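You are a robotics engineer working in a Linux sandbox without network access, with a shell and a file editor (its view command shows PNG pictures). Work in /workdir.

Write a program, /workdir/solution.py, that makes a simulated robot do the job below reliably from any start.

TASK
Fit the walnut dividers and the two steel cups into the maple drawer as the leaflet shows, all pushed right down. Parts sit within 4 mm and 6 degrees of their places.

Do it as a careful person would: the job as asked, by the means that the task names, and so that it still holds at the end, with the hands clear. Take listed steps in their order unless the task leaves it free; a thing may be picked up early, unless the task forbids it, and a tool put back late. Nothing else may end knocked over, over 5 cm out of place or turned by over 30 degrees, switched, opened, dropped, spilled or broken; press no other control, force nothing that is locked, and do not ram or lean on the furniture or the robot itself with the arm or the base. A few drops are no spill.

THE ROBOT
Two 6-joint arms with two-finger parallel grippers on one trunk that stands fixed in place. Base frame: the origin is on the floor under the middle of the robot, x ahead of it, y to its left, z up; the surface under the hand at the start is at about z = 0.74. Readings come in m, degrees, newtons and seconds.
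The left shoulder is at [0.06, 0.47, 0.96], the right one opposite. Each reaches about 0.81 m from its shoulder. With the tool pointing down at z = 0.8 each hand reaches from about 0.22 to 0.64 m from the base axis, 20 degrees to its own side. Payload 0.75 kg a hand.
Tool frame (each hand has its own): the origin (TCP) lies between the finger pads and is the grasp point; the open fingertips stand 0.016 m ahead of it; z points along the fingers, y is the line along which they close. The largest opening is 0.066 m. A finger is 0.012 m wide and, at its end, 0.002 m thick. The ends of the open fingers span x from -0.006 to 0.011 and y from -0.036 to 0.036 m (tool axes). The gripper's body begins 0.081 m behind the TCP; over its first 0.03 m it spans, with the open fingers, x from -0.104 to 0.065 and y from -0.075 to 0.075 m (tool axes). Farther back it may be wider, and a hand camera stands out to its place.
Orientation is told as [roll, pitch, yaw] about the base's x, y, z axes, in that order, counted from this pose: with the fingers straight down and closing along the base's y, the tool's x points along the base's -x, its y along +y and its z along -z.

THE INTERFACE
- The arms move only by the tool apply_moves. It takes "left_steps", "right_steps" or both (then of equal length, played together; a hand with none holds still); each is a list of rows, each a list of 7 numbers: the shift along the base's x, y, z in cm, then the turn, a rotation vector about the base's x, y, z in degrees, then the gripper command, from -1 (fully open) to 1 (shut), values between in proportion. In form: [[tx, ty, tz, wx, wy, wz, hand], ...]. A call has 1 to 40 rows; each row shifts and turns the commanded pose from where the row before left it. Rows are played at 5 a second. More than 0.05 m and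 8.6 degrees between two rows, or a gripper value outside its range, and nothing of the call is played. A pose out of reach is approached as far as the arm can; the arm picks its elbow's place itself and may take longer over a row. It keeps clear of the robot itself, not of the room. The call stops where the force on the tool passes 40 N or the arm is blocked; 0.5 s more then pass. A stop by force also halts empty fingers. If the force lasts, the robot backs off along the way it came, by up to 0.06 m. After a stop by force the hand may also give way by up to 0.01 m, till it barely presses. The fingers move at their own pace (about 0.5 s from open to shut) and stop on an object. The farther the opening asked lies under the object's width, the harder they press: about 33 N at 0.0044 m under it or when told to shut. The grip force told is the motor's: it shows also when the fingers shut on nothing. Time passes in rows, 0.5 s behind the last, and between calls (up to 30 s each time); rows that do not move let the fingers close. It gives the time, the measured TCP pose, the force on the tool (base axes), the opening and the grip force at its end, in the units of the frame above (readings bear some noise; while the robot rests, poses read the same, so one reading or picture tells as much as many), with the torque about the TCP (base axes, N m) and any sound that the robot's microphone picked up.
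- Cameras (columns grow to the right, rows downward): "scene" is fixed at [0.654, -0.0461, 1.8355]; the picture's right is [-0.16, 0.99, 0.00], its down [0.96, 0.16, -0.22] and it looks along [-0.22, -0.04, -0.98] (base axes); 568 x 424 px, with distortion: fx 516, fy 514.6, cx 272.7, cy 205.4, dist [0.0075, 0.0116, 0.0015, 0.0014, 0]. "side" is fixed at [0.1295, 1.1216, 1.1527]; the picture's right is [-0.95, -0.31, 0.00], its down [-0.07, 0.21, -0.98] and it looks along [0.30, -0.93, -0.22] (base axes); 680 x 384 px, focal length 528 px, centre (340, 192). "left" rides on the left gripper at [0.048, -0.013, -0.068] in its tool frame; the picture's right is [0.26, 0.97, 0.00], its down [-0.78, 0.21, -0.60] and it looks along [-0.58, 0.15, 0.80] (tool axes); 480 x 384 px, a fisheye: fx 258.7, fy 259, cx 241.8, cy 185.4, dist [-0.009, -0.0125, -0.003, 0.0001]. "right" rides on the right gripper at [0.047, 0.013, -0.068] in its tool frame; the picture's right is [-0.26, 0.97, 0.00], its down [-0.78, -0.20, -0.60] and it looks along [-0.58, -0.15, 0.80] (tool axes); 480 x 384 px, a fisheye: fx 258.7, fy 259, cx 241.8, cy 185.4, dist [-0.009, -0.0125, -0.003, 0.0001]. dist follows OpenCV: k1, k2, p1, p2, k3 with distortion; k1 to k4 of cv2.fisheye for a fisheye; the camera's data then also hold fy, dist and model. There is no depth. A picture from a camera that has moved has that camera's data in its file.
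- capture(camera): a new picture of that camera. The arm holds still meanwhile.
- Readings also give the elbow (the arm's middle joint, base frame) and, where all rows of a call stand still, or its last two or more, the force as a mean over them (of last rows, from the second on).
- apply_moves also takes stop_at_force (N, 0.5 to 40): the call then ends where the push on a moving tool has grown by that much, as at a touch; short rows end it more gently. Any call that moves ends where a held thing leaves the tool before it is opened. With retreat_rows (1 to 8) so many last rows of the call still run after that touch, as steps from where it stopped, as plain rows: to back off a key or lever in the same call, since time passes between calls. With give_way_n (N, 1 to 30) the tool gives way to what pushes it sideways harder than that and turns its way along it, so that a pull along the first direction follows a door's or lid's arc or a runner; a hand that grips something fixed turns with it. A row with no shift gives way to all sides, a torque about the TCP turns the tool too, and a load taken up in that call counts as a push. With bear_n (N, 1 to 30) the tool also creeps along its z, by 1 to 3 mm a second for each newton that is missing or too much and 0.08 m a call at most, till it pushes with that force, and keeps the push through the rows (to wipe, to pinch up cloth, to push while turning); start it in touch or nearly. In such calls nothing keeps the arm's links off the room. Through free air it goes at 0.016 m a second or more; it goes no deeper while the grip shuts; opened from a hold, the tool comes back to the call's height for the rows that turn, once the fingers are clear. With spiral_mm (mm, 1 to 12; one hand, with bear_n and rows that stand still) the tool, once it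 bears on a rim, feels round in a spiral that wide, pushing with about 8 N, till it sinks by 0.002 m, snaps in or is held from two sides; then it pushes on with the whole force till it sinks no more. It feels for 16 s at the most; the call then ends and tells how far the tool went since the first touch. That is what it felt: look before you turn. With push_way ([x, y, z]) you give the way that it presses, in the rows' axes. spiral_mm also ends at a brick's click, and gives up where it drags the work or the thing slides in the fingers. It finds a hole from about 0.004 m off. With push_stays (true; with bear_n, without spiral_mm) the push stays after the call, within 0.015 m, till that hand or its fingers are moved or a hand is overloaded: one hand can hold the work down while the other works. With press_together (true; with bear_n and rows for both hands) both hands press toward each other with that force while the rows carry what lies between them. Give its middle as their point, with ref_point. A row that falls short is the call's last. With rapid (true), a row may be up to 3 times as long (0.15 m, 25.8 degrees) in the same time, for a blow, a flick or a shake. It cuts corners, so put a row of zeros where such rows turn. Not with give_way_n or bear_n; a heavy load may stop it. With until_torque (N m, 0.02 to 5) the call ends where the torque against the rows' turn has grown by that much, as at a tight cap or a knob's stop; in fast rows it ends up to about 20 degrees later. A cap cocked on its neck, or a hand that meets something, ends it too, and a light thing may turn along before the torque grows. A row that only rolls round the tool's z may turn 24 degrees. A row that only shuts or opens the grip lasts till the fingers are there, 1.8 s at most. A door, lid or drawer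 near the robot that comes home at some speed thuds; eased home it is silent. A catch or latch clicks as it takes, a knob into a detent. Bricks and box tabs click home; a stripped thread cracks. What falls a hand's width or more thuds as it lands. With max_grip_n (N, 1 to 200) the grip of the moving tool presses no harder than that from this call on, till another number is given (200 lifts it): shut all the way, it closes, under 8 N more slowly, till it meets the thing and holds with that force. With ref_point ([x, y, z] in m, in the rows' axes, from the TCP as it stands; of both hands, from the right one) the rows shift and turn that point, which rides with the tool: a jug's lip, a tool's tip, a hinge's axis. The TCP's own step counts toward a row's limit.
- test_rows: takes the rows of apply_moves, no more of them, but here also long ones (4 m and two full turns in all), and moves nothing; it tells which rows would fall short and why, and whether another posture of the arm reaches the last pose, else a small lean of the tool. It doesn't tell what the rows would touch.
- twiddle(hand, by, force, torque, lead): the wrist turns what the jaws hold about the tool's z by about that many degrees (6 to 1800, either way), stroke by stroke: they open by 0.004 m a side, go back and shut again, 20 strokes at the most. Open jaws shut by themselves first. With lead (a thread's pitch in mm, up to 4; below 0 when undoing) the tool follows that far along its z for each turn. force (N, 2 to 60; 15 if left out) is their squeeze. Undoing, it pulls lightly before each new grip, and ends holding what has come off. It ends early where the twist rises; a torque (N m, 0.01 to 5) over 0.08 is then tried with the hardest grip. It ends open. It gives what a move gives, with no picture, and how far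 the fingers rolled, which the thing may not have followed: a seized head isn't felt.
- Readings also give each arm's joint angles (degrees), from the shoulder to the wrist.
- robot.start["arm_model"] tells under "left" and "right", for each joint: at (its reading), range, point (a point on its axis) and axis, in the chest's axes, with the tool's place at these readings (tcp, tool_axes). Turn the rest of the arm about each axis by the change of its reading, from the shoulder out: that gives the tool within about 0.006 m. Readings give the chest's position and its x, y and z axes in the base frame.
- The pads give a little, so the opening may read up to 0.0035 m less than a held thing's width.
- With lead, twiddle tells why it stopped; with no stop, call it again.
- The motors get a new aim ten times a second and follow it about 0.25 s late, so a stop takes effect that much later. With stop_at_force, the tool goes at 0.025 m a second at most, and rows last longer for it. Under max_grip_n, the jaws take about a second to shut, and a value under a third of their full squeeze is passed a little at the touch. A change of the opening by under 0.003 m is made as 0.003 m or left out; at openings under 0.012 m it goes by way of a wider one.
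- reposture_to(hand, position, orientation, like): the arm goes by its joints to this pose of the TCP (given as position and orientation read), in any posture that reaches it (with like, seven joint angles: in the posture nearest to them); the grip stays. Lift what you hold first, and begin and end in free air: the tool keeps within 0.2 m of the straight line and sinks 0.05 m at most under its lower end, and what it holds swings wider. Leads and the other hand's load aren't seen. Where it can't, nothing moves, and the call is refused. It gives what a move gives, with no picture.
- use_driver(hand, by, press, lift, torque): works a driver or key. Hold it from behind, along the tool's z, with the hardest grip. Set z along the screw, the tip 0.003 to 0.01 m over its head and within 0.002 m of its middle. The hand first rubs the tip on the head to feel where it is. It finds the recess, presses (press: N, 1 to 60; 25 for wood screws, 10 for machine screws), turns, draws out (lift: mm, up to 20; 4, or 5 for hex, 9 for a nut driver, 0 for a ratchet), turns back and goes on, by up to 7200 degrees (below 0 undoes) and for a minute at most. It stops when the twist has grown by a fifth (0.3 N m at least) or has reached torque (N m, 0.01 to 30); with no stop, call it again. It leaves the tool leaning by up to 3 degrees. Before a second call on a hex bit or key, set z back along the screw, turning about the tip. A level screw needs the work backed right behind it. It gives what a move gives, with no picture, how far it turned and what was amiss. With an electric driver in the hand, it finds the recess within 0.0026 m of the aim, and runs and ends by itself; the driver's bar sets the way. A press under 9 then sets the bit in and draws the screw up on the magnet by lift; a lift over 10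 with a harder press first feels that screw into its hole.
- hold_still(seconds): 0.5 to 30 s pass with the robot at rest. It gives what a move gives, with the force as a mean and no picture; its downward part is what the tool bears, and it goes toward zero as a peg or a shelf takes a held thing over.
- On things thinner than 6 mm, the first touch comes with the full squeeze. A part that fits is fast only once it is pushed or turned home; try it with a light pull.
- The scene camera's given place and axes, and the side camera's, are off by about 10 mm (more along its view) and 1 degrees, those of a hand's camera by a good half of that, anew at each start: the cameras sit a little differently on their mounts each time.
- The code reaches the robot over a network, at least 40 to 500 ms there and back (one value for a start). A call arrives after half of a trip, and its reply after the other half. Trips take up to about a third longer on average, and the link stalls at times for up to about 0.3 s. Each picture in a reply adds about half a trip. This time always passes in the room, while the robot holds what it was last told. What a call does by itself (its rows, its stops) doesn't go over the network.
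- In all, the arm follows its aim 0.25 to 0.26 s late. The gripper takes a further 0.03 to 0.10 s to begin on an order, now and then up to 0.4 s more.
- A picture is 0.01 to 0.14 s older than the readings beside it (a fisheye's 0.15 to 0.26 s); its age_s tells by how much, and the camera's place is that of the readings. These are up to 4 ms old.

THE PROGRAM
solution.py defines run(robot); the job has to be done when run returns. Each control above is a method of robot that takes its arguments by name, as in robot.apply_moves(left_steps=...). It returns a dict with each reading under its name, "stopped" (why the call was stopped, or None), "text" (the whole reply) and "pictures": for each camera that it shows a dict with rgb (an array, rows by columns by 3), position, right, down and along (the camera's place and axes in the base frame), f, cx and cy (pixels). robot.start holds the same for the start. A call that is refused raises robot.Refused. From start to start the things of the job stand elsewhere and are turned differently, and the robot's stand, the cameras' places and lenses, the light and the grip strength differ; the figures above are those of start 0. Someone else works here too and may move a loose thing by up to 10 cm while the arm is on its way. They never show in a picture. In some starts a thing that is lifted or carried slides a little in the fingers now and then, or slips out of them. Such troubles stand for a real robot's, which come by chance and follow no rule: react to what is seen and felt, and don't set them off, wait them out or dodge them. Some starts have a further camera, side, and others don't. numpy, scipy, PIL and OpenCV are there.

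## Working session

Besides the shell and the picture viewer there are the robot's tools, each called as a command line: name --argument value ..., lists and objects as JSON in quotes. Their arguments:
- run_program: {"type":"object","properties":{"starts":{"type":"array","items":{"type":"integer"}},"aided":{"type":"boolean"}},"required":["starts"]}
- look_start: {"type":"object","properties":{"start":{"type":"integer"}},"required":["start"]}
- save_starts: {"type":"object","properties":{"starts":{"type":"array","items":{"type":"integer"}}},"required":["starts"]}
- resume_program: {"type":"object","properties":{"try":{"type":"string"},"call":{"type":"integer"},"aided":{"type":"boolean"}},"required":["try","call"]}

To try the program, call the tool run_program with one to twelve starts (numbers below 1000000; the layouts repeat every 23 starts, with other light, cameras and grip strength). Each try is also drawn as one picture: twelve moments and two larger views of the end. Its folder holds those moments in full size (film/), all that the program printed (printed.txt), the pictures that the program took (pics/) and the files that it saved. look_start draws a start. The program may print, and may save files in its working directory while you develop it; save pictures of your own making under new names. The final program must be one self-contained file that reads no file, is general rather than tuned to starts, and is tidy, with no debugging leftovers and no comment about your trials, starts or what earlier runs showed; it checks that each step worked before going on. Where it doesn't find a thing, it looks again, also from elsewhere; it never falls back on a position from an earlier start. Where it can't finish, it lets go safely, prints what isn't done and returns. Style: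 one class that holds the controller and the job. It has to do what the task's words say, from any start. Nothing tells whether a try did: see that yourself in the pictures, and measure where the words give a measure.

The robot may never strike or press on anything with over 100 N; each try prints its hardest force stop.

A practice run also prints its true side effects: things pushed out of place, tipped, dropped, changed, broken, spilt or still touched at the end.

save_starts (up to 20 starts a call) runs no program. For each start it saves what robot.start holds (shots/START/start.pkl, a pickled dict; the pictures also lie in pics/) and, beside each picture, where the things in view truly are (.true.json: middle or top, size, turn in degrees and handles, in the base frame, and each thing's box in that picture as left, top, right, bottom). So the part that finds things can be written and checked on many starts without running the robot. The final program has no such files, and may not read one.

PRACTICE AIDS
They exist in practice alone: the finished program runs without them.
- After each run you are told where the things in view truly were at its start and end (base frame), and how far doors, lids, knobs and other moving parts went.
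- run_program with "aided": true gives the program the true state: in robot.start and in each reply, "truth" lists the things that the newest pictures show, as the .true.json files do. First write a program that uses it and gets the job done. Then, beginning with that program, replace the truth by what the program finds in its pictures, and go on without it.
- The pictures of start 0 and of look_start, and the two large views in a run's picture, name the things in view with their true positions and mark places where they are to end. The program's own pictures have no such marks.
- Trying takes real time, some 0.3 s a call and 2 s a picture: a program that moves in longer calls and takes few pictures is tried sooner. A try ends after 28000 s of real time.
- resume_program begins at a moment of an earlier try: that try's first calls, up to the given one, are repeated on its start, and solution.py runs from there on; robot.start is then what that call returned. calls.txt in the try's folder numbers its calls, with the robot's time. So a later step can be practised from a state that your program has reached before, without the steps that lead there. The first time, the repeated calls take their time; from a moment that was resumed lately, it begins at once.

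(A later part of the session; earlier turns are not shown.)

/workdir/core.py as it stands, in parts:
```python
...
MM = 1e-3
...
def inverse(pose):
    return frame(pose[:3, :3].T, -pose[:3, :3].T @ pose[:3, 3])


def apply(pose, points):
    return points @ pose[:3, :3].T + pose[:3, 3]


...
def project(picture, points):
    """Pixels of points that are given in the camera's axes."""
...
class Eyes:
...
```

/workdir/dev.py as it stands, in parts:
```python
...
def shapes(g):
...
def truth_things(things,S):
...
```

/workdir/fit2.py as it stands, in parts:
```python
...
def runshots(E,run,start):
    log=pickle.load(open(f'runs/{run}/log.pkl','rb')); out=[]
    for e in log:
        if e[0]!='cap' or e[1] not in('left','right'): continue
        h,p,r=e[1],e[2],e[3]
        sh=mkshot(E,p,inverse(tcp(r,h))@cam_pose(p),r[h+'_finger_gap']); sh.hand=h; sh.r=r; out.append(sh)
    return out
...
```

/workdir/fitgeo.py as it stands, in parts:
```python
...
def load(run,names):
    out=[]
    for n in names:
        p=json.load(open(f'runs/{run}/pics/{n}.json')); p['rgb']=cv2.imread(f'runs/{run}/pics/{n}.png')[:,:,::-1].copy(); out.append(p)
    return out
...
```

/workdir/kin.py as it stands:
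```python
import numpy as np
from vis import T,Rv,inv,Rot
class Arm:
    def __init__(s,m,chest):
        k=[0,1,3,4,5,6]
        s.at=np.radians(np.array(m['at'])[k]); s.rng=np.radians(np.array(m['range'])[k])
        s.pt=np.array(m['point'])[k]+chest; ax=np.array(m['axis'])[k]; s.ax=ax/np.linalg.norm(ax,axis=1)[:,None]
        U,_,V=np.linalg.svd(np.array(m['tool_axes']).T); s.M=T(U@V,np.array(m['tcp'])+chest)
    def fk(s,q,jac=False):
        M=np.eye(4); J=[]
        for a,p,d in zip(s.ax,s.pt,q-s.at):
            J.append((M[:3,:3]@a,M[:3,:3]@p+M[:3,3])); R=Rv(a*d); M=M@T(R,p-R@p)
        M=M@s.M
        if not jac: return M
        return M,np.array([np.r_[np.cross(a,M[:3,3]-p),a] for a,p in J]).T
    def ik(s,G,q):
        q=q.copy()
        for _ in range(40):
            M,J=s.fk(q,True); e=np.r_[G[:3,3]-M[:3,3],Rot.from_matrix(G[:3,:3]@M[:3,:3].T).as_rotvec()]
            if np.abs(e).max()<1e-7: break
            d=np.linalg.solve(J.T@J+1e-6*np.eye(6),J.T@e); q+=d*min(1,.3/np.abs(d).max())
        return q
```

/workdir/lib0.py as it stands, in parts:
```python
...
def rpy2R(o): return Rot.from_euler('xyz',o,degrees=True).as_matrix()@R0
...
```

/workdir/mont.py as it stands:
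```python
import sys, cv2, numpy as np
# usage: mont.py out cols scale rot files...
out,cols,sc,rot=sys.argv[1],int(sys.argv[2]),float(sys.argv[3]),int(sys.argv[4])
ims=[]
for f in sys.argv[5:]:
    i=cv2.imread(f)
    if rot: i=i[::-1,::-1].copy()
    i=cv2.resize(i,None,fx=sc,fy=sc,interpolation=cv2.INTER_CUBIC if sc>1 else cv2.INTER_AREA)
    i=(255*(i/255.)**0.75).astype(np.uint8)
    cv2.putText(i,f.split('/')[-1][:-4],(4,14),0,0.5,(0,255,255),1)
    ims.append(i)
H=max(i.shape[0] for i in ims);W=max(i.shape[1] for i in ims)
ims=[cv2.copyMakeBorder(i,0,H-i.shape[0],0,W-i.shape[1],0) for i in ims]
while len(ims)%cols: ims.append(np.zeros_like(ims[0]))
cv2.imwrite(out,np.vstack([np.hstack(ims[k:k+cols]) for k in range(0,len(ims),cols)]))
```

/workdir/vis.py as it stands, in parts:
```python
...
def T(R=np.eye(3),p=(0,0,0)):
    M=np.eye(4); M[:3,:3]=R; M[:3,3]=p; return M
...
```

```bash
cd /workdir && python - <<'EOF'
import pickle,numpy as np
np.set_printoptions(precision=2,suppress=True,linewidth=200)
out=pickle.load(open('runs/007_start8/out.pkl','rb'))
for o in out[:48]: print('%-8s'%o[0],' '.join('%5.2f'%x for x in np.degrees(o[1])),' | ',' '.join('%5.2f'%x for x in np.degrees(o[2])))
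EOF
head -5 runs/007_start8/calls.txt | cut -c1-600
```

```text
ff       -0.43  1.92  1.31  0.64 -0.92 -0.92  |  -0.03  0.96  0.88 -0.11 -0.06  0.21
d2       -0.10 -0.42  1.15  0.10  0.42  0.22  |  -0.02  1.26  0.23 -0.18  0.25  0.02
d2big     0.18 -0.00  1.42 -0.51 -1.01  0.68  |  -0.07  0.96  0.47 -0.25  0.24  0.02
d4        0.27  0.60  0.74 -0.68 -0.45  0.87  |   0.04  1.23  0.34 -0.32 -0.15  0.22
d4short  -0.00 -0.25  1.17  0.40  0.73 -0.55  |   0.10  1.12  0.58 -0.22 -0.35  0.22
down      0.00  1.19  0.26 -0.14  0.03 -0.08  |   0.02  1.15  0.31 -0.16  0.15 -0.06
downd2   -0.06  0.94  0.66 -0.13  0.35  0.03  |  -0.14  0.75  0.41 -0.27 -0.12 -0.01
downd4   -0.26  1.08  0.70  0.03  0.01 -0.28  |  -0.23  1.03  0.59 -0.23 -0.25 -0.28
ff       -0.13  2.56  1.37  0.49  0.47  0.48  |   0.02  1.19  0.52 -0.14 -0.25 -0.40
d2       -0.44 -0.26 -0.19 -0.31 -0.33  0.39  |  -0.13  1.12  0.93 -0.16 -0.01 -0.10
d2big    -0.20  2.45 -0.27  0.37  0.74 -0.24  |  -0.05  1.11  0.50 -0.11  0.36 -0.07
d4       -0.10  2.06  1.78 -0.56  0.75  0.59  |  -0.00  1.18  0.49 -0.26  0.14  0.04
d4short  -0.47  0.57  1.15  0.20  0.77 -0.54  |  -0.06  1.02  0.52 -0.21  0.00 -0.11
down     -0.08  0.99  0.52 -0.18  0.07  0.15  |  -0.13  1.48 -0.10 -0.08  0.50 -0.31
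downd2    0.01  1.41  0.28 -0.08  0.15 -0.14  |  -0.27  0.62  0.97 -0.27 -0.27 -0.01
downd4   -0.10  0.99  0.68 -0.15  0.09 -0.11  |  -0.05  0.91  0.53 -0.38 -0.07  0.09
ff       -0.19  1.78  1.25 -0.39  0.80 -0.65  |  -0.17  1.02  0.20 -0.12  0.46 -0.02
d2       -0.34  2.10  1.43  0.16 -0.65 -0.62  |  -0.16  1.18  0.57 -0.04  0.63 -0.32
d2big    -0.16  1.81  0.05 -0.29 -0.27 -0.42  |  -0.10  0.83  1.12 -0.08  0.03 -0.09
d4       -0.05 -0.97  0.71  0.07  0.20 -0.04  |  -0.01  0.98  0.73 -0.15  0.05 -0.13
d4short  -0.12  0.16  0.16 -0.60 -0.72 -0.75  |   0.03  0.82  0.92 -0.21 -0.22  0.04
down     -0.04  0.88  1.00 -0.25 -0.11  0.16  |  -0.00  1.15  0.67 -0.07 -0.15  0.01
downd2   -0.07  1.20  0.58 -0.14  0.31  0.09  |   0.08  0.85  0.34 -0.24  0.02  0.19
downd4    0.00  0.92  0.71 -0.15  0.13 -0.10  |  -0.14  0.59  0.86 -0.15 -0.31 -0.22
ff        0.22  2.49  1.14  0.36 -0.76  0.30  |   0.12  1.13  0.55 -0.28  0.27  0.08
d2        0.37  2.16  0.42  0.09  0.66 -0.49  |   0.03  1.03  0.81 -0.23 -0.20  0.12
d2big     0.01  2.13  0.97 -0.60  0.73  0.52  |  -0.04  1.02  0.81 -0.27  0.10  0.08
d4       -0.04  1.94  1.66 -0.06  0.87  0.91  |   0.05  0.89  0.59 -0.25  0.03  0.11
d4short   0.08 -0.30  1.21  0.39  0.91 -0.66  |  -0.07  0.54  0.93 -0.21 -0.08 -0.02
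down     -0.19  0.82  0.89 -0.22  0.13 -0.17  |  -0.22  0.90  1.26  0.00 -0.45 -0.30
downd2   -0.13  1.10  0.73 -0.08  0.16 -0.20  |  -0.14  0.69  0.38 -0.18  0.09 -0.23
downd4   -0.15  0.79  0.85 -0.29 -0.03 -0.09  |  -0.16  0.98  0.96 -0.16 -0.37 -0.21
ff        0.16  1.66  1.28 -0.44  0.37 -0.97  |  -0.05  1.45  0.16 -0.05  0.10  0.19
d2       -0.20  2.58  0.21  0.42  0.26  0.21  |  -0.09  0.92  0.91 -0.17  0.21 -0.11
d2big     0.16 -0.75  0.54 -0.63 -0.77  0.70  |  -0.10  0.48  1.24 -0.22  0.13 -0.18
d4       -0.09 -0.75  0.37  0.28  0.74 -0.74  |  -0.05  0.87  1.02 -0.10  0.07 -0.03
d4short   0.12  0.11  1.91 -0.47 -0.81  0.11  |   0.03  1.07  0.80 -0.19 -0.17 -0.19
down     -0.02  0.60  1.00 -0.16 -0.01  0.08  |  -0.06  0.92  1.22 -0.12 -0.39 -0.07
downd2   -0.12  0.91  0.93 -0.11 -0.05 -0.28  |  -0.31  0.74  0.34 -0.26  0.15 -0.26
downd4   -0.09  1.07  1.08 -0.05  0.00 -0.33  |  -0.17  0.84  0.81 -0.33 -0.08 -0.28
ff       -0.03  1.46  1.59 -0.48 -0.96 -0.98  |   0.01  1.00  0.98  0.02  0.43 -0.13
d2       -0.61  2.72  0.83  0.23 -0.62 -0.04  |  -0.11  1.40  1.08 -0.20  0.11 -0.02
d2big     0.11  1.37  0.75 -0.58  0.61 -0.43  |  -0.20  1.01  1.09 -0.16  0.28 -0.36
d4       -0.36  0.39  1.30  0.24 -0.63 -0.96  |  -0.12  0.95  0.81 -0.20  0.10 -0.31
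d4short   0.13  1.29  0.68 -0.54  0.49 -0.51  |  -0.19  0.99  1.20 -0.17 -0.01 -0.56
down     -0.20  0.86  1.08 -0.28 -0.19 -0.10  |  -0.27  1.00  1.13 -0.08 -0.17 -0.49
downd2   -0.26  0.85  0.91 -0.05  0.11 -0.33  |  -0.32  0.81  0.71 -0.21 -0.12 -0.46
downd4   -0.19  0.95  1.08 -0.10 -0.09 -0.38  |  -0.12  1.00  0.69 -0.27 -0.07 -0.17
1 1.3 s apply_moves
2 3.2 s reposture_to
3 4.2 s apply_moves
4 5.2 s apply_moves
5 6.2 s apply_moves
```

```bash
cd /workdir && python - <<'EOF'
import pickle,numpy as np
from kin import *
from lib0 import rpy2R
np.set_printoptions(precision=2,suppress=True,linewidth=200)
A=Arm(pickle.load(open('shots/8/start.pkl','rb'))['arm_model']['right'],np.array([0,0,.96]))
q0=A.ik(T(rpy2R([0,14,-90]),[0.42,-0.085,0.88]),np.radians([43,31,75,10,64,129])); J=A.fk(q0,True)[1]
out=pickle.load(open('runs/007_start8/out.pkl','rb')); k=np.array([1e3,1e3,1e3,57.3,57.3,57.3])
for o in out:
    if o[0]!='ff': print('%-8s'%o[0],' '.join('%5.2f'%x for x in J@o[1]*k) if o[0].startswith('down') else ' '*35,' | ',' '.join('%5.2f'%x for x in J@o[2]*k))
EOF
```

```text
d2                                            |  -2.38 -3.09 -13.08 -1.30  1.17  0.08
d2big                                         |  -2.50 -4.11 -11.69 -1.30  1.07  0.05
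d4                                            |  -1.78 -2.58 -13.25 -1.20  0.88 -0.10
d4short                                       |  -2.68 -2.28 -13.36 -1.10  0.88 -0.09
down     -2.04 -2.43 -12.44 -1.10  0.97  0.13  |  -2.59 -2.80 -12.47 -1.20  1.07  0.15
downd2   -3.84 -4.62 -12.50 -1.40  1.37  0.02  |  -0.53 -3.45 -9.24 -0.90  0.58 -0.06
downd4   -2.10 -5.14 -13.78 -1.20  1.26  0.00  |  -0.67 -4.50 -12.67 -1.10  0.77  0.08
d2                                            |  -3.51 -5.54 -15.45 -1.50  1.36  0.02
d2big                                         |  -3.47 -4.19 -13.22 -1.40  1.36  0.12
d4                                            |  -2.97 -3.77 -13.70 -1.40  1.17  0.07
d4short                                       |  -2.29 -3.70 -12.38 -1.20  0.97  0.13
down     -2.34 -3.83 -12.06 -1.20  1.08 -0.14  |  -1.47 -3.09 -13.36 -1.31  1.26  0.30
downd2   -2.82 -2.81 -14.57 -1.30  1.26  0.20  |  -1.28 -5.82 -10.98 -1.10  0.78 -0.22
downd4   -2.93 -4.53 -12.98 -1.30  1.17  0.08  |  -1.70 -3.81 -11.47 -1.20  0.78 -0.02
d2                                            |  -3.94 -5.57 -14.27 -1.61  1.65  0.29
d2big                                         |  -4.34 -5.67 -13.76 -1.40  1.36  0.02
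d4                                            |  -3.57 -4.08 -13.11 -1.30  1.17  0.17
d4short                                       |  -3.58 -3.89 -12.60 -1.20  0.98  0.03
down     -3.73 -5.02 -13.69 -1.39  1.17 -0.12  |  -3.15 -3.36 -14.19 -1.20  1.17 -0.02
downd2   -3.52 -4.61 -14.41 -1.49  1.47 -0.05  |  -2.34 -2.13 -9.85 -1.00  0.78 -0.02
downd4   -3.74 -4.02 -12.48 -1.30  1.17  0.18  |  -1.81 -4.23 -10.06 -0.90  0.68  0.06
d2                                            |  -3.36 -3.87 -13.90 -1.30  1.07 -0.05
d2big                                         |  -3.65 -4.97 -14.04 -1.50  1.27 -0.01
d4                                            |  -3.11 -3.31 -11.58 -1.20  0.98  0.03
d4short                                       |  -3.01 -4.63 -10.19 -1.10  0.88  0.01
down     -2.92 -5.93 -12.59 -1.40  1.17  0.08  |  -3.00 -5.85 -14.94 -1.20  1.17 -0.02
downd2   -3.31 -5.02 -14.20 -1.40  1.36  0.12  |  -1.14 -3.45 -8.54 -0.90  0.68  0.16
downd4   -2.43 -5.33 -12.07 -1.30  0.97  0.03  |  -2.24 -4.97 -14.10 -1.20  0.97  0.03
d2                                            |  -4.05 -5.57 -13.65 -1.50  1.36  0.12
d2big                                         |  -4.48 -6.30 -11.34 -1.40  1.16  0.17
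d4                                            |  -4.45 -5.17 -13.65 -1.40  1.36  0.02
d4short                                       |  -3.55 -3.76 -14.21 -1.30  1.07  0.25
down     -3.94 -4.63 -11.07 -1.20  1.07 -0.04  |  -3.92 -5.04 -14.94 -1.30  1.17 -0.03
downd2   -3.32 -5.13 -13.49 -1.30  1.16  0.18  |   0.08 -4.75 -8.85 -1.00  0.68  0.06
downd4   -4.50 -5.61 -15.73 -1.50  1.46  0.24  |  -1.97 -5.40 -12.30 -1.30  0.87  0.20
d2                                            |  -4.73 -6.56 -18.94 -1.90  1.76  0.00
d2big                                         |  -4.30 -7.05 -15.41 -1.71  1.55  0.26
d4                                            |  -3.16 -5.28 -13.33 -1.41  1.16  0.27
d4short                                       |  -3.99 -6.84 -15.79 -1.61  1.35  0.41
down     -2.61 -6.23 -13.89 -1.40  1.07 -0.05  |  -2.89 -6.55 -15.36 -1.41  1.26  0.20
downd2   -2.81 -6.04 -12.89 -1.30  1.26  0.10  |  -0.68 -5.52 -11.38 -1.11  0.77  0.18
downd4   -3.40 -6.03 -14.71 -1.41  1.26  0.20  |  -2.17 -4.69 -13.10 -1.30  0.97  0.13
d2                                            |  -3.60 -8.08 -14.41 -1.71  1.55  0.16
d2big                                         |  -2.58 -4.81 -11.80 -1.20  1.07  0.05
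d4                                            |  -4.02 -6.46 -13.85 -1.30  1.17 -0.03
d4short                                       |  -2.85 -5.89 -13.44 -1.50  1.27 -0.01
down     -2.90 -6.12 -14.51 -1.50  1.36  0.12  |  -3.02 -5.66 -14.84 -1.40  1.36  0.12
downd2   -3.40 -7.03 -13.62 -1.51  1.36  0.22  |  -1.06 -7.84 -10.41 -1.21  0.96  0.33
downd4   -4.19 -7.23 -13.93 -1.50  1.36  0.12  |  -3.15 -5.99 -12.62 -1.21  0.96  0.33
d2                                            |  -3.80 -6.95 -15.19 -1.61  1.46  0.14
d2big                                         |  -2.34 -7.11 -12.54 -1.41  1.26  0.20
d4                                            |  -3.32 -6.58 -13.95 -1.31  1.26  0.20
d4short                                       |  -2.95 -7.00 -12.55 -1.51  1.16  0.27
down     -4.47 -7.73 -14.75 -1.51  1.55  0.17  |  -3.50 -7.06 -14.67 -1.41  1.25  0.40
downd2   -4.59 -7.74 -13.46 -1.61  1.65  0.29  |  -1.29 -8.80 -12.53 -1.11  0.86  0.21
downd4   -4.13 -8.73 -16.48 -1.61  1.64  0.19  |  -1.69 -6.75 -9.80 -1.21  0.97  0.13
d2                                            |  -2.92 -7.80 -12.55 -1.31  1.16  0.17
d2big                                         |  -3.93 -7.90 -12.79 -1.51  1.45  0.14
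d4                                            |  -3.79 -7.55 -14.99 -1.60  1.36  0.02
d4short                                       |  -4.46 -8.23 -15.93 -1.71  1.45  0.34
down     -5.27 -7.93 -14.55 -1.51  1.55  0.17  |  -4.12 -7.29 -13.59 -1.51  1.45  0.34
downd2   -4.78 -8.42 -14.36 -1.71  1.45  0.24  |  -2.68 -7.34 -10.13 -1.31  1.06  0.25
downd4   -5.38 -7.22 -15.47 -1.61  1.64  0.39  |  -4.04 -7.81 -11.35 -1.31  1.06  0.25
d2                                            |  -3.95 -9.26 -15.13 -1.61  1.45  0.14
d2big                                         |  -4.94 -7.69 -12.81 -1.61  1.55  0.26
d4                                            |  -4.07 -8.25 -15.21 -1.61  1.35  0.21
d4short                                       |  -3.50 -7.36 -14.88 -1.61  1.25  0.39
down     -5.10 -8.03 -12.78 -1.71  1.64  0.49  |  -5.19 -7.56 -14.21 -1.32  1.44  0.55
downd2   -3.18 -7.84 -13.43 -1.51  1.36  0.12  |  -3.18 -7.14 -10.13 -1.31  1.06  0.35
downd4   -5.15 -9.12 -15.71 -1.81  1.74  0.21  |  -1.99 -9.10 -13.17 -1.52  1.15  0.37
```

```bash
cd /workdir
python - <<'EOF'
import pickle,numpy as np
from kin import *
np.set_printoptions(precision=2,suppress=True,linewidth=200)
A=Arm(pickle.load(open('shots/8/start.pkl','rb'))['arm_model']['right'],np.array([0,0,.96]))
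for run in('006_start8','006_start31'):
    out=[o for o in pickle.load(open(f'runs/{run}/out.pkl','rb')) if o[0]!='pic' and isinstance(o[0][0],int)]
    lag=np.array([o[1]-o[2] for o in out]); tau=np.array([A.fk(o[2],True)[1].T@np.r_[o[3]['right_wrist_force'],o[3]['right_moment']] for o in out])
    for j in range(6):
        p=np.polyfit(lag[:,j],tau[:,j],1); print(j,'K %.1f'%-p[0],'corr %.2f'%np.corrcoef(lag[:,j],tau[:,j])[0,1],'tau sd %.2f'%tau[:,j].std(),'range',np.percentile(tau[:,j],[3,97]))
from dev import *
from fit2 import runshots
g,poses=pickle.load(open('tmp/geo2.pkl','rb')); E=Eyes(); E.geo=g
tr=truth_things(json.load(open('shots/8/pics/000_scene.true.json'))['things'],shapes(g))
for sh,P in zip(runshots(E,'004_start8',8),poses):
    pts=np.array([[u,v,74.6] for u in np.arange(-140,141,10) for v in(-119,119)]+[[159,v,74.6] for v in range(-110,111,10)])*MM
    px=np.round(project(sh.picture,apply(inverse(P)@tr[0].pose,pts))).astype(int); ok=(px>=0).all(1)&(px[:,0]<480)&(px[:,1]<384); px=px[ok]; px=px[sh.clear[px[:,1],px[:,0]]]
    rgb=sh.picture['rgb']
    print(sh.hand,len(px),np.median(rgb[px[:,1],px[:,0]],0) if len(px) else '', 'mean',rgb.mean().round(), 'gain',(rgb[150:250,150:300].mean((0,1))/sh.image[150:250,150:300].mean((0,1))).round())
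EOF
```

```text
0 K -7.4 corr 0.04 tau sd 0.25 range [-0.44  0.39]
1 K 18.8 corr -0.36 tau sd 0.36 range [-0.68  0.7 ]
2 K 42.9 corr -0.30 tau sd 0.52 range [-0.76  1.07]
3 K 4.4 corr -0.08 tau sd 0.09 range [-0.16  0.13]
4 K 21.6 corr -0.27 tau sd 0.30 range [-0.47  0.62]
5 K 0.6 corr -0.08 tau sd 0.02 range [-0.05  0.03]
0 K 48.2 corr -0.22 tau sd 0.30 range [-0.53  0.54]
1 K 15.7 corr -0.32 tau sd 0.35 range [-0.6   0.59]
2 K 37.8 corr -0.24 tau sd 0.50 range [-0.8   0.89]
3 K -2.1 corr 0.05 tau sd 0.10 range [-0.21  0.15]
4 K 35.4 corr -0.37 tau sd 0.30 range [-0.42  0.55]
5 K -0.1 corr 0.01 tau sd 0.02 range [-0.04  0.03]
right 29 [159. 122.  72.] mean 57.0 gain [153. 146. 140.]
right 28 [156.5 119.5  72.5] mean 66.0 gain [149. 142. 136.]
right 19 [115.  86.  50.] mean 57.0 gain [146. 139. 132.]
right 19 [160. 121.  72.] mean 66.0 gain [149. 141. 134.]
right 33 [183. 141.  86.] mean 72.0 gain [166. 157. 148.]
right 31 [166. 129.  77.] mean 62.0 gain [140. 132. 123.]
right 32 [177.5 138.   82. ] mean 66.0 gain [149. 140. 132.]
right 49 [171. 132.  79.] mean 63.0 gain [152. 144. 135.]
right 22 [158.5 125.   79. ] mean 45.0 gain [135. 128. 123.]
right 13 [172. 134.  86.] mean 53.0 gain [143. 136. 133.]
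right 0  mean 53.0 gain [135. 129. 126.]
right 0  mean 53.0 gain [105. 101. 106.]
right 0  mean 61.0 gain [107. 102. 106.]
right 15 [167. 132.  88.] mean 56.0 gain [134. 128. 128.]
right 64 [176.5 137.5  87.5] mean 49.0 gain [151. 144. 138.]
right 45 [166. 130.  82.] mean 48.0 gain [139. 132. 127.]
right 25 [172. 132.  84.] mean 71.0 gain [146. 140. 139.]
left 18 [170. 133.  83.] mean 65.0 gain [150. 144. 136.]
left 19 [143. 107.  67.] mean 66.0 gain [149. 144. 138.]
left 0  mean 64.0 gain [124. 115. 113.]
left 64 [151.5 120.5  77. ] mean 64.0 gain [126. 118. 114.]
left 0  mean 71.0 gain [117. 111. 112.]
left 53 [160. 125.  78.] mean 78.0 gain [144. 138. 128.]
left 35 [178. 143.  91.] mean 83.0 gain [150. 143. 133.]
left 36 [178.5 141.5  91. ] mean 56.0 gain [147. 141. 132.]
```

```bash
cd /workdir && python mont.py tmp/m.png 3 0.95 0 shots/{8,1,22,6,4,17}/pics/000_side.png
```

```text
(no output)
```

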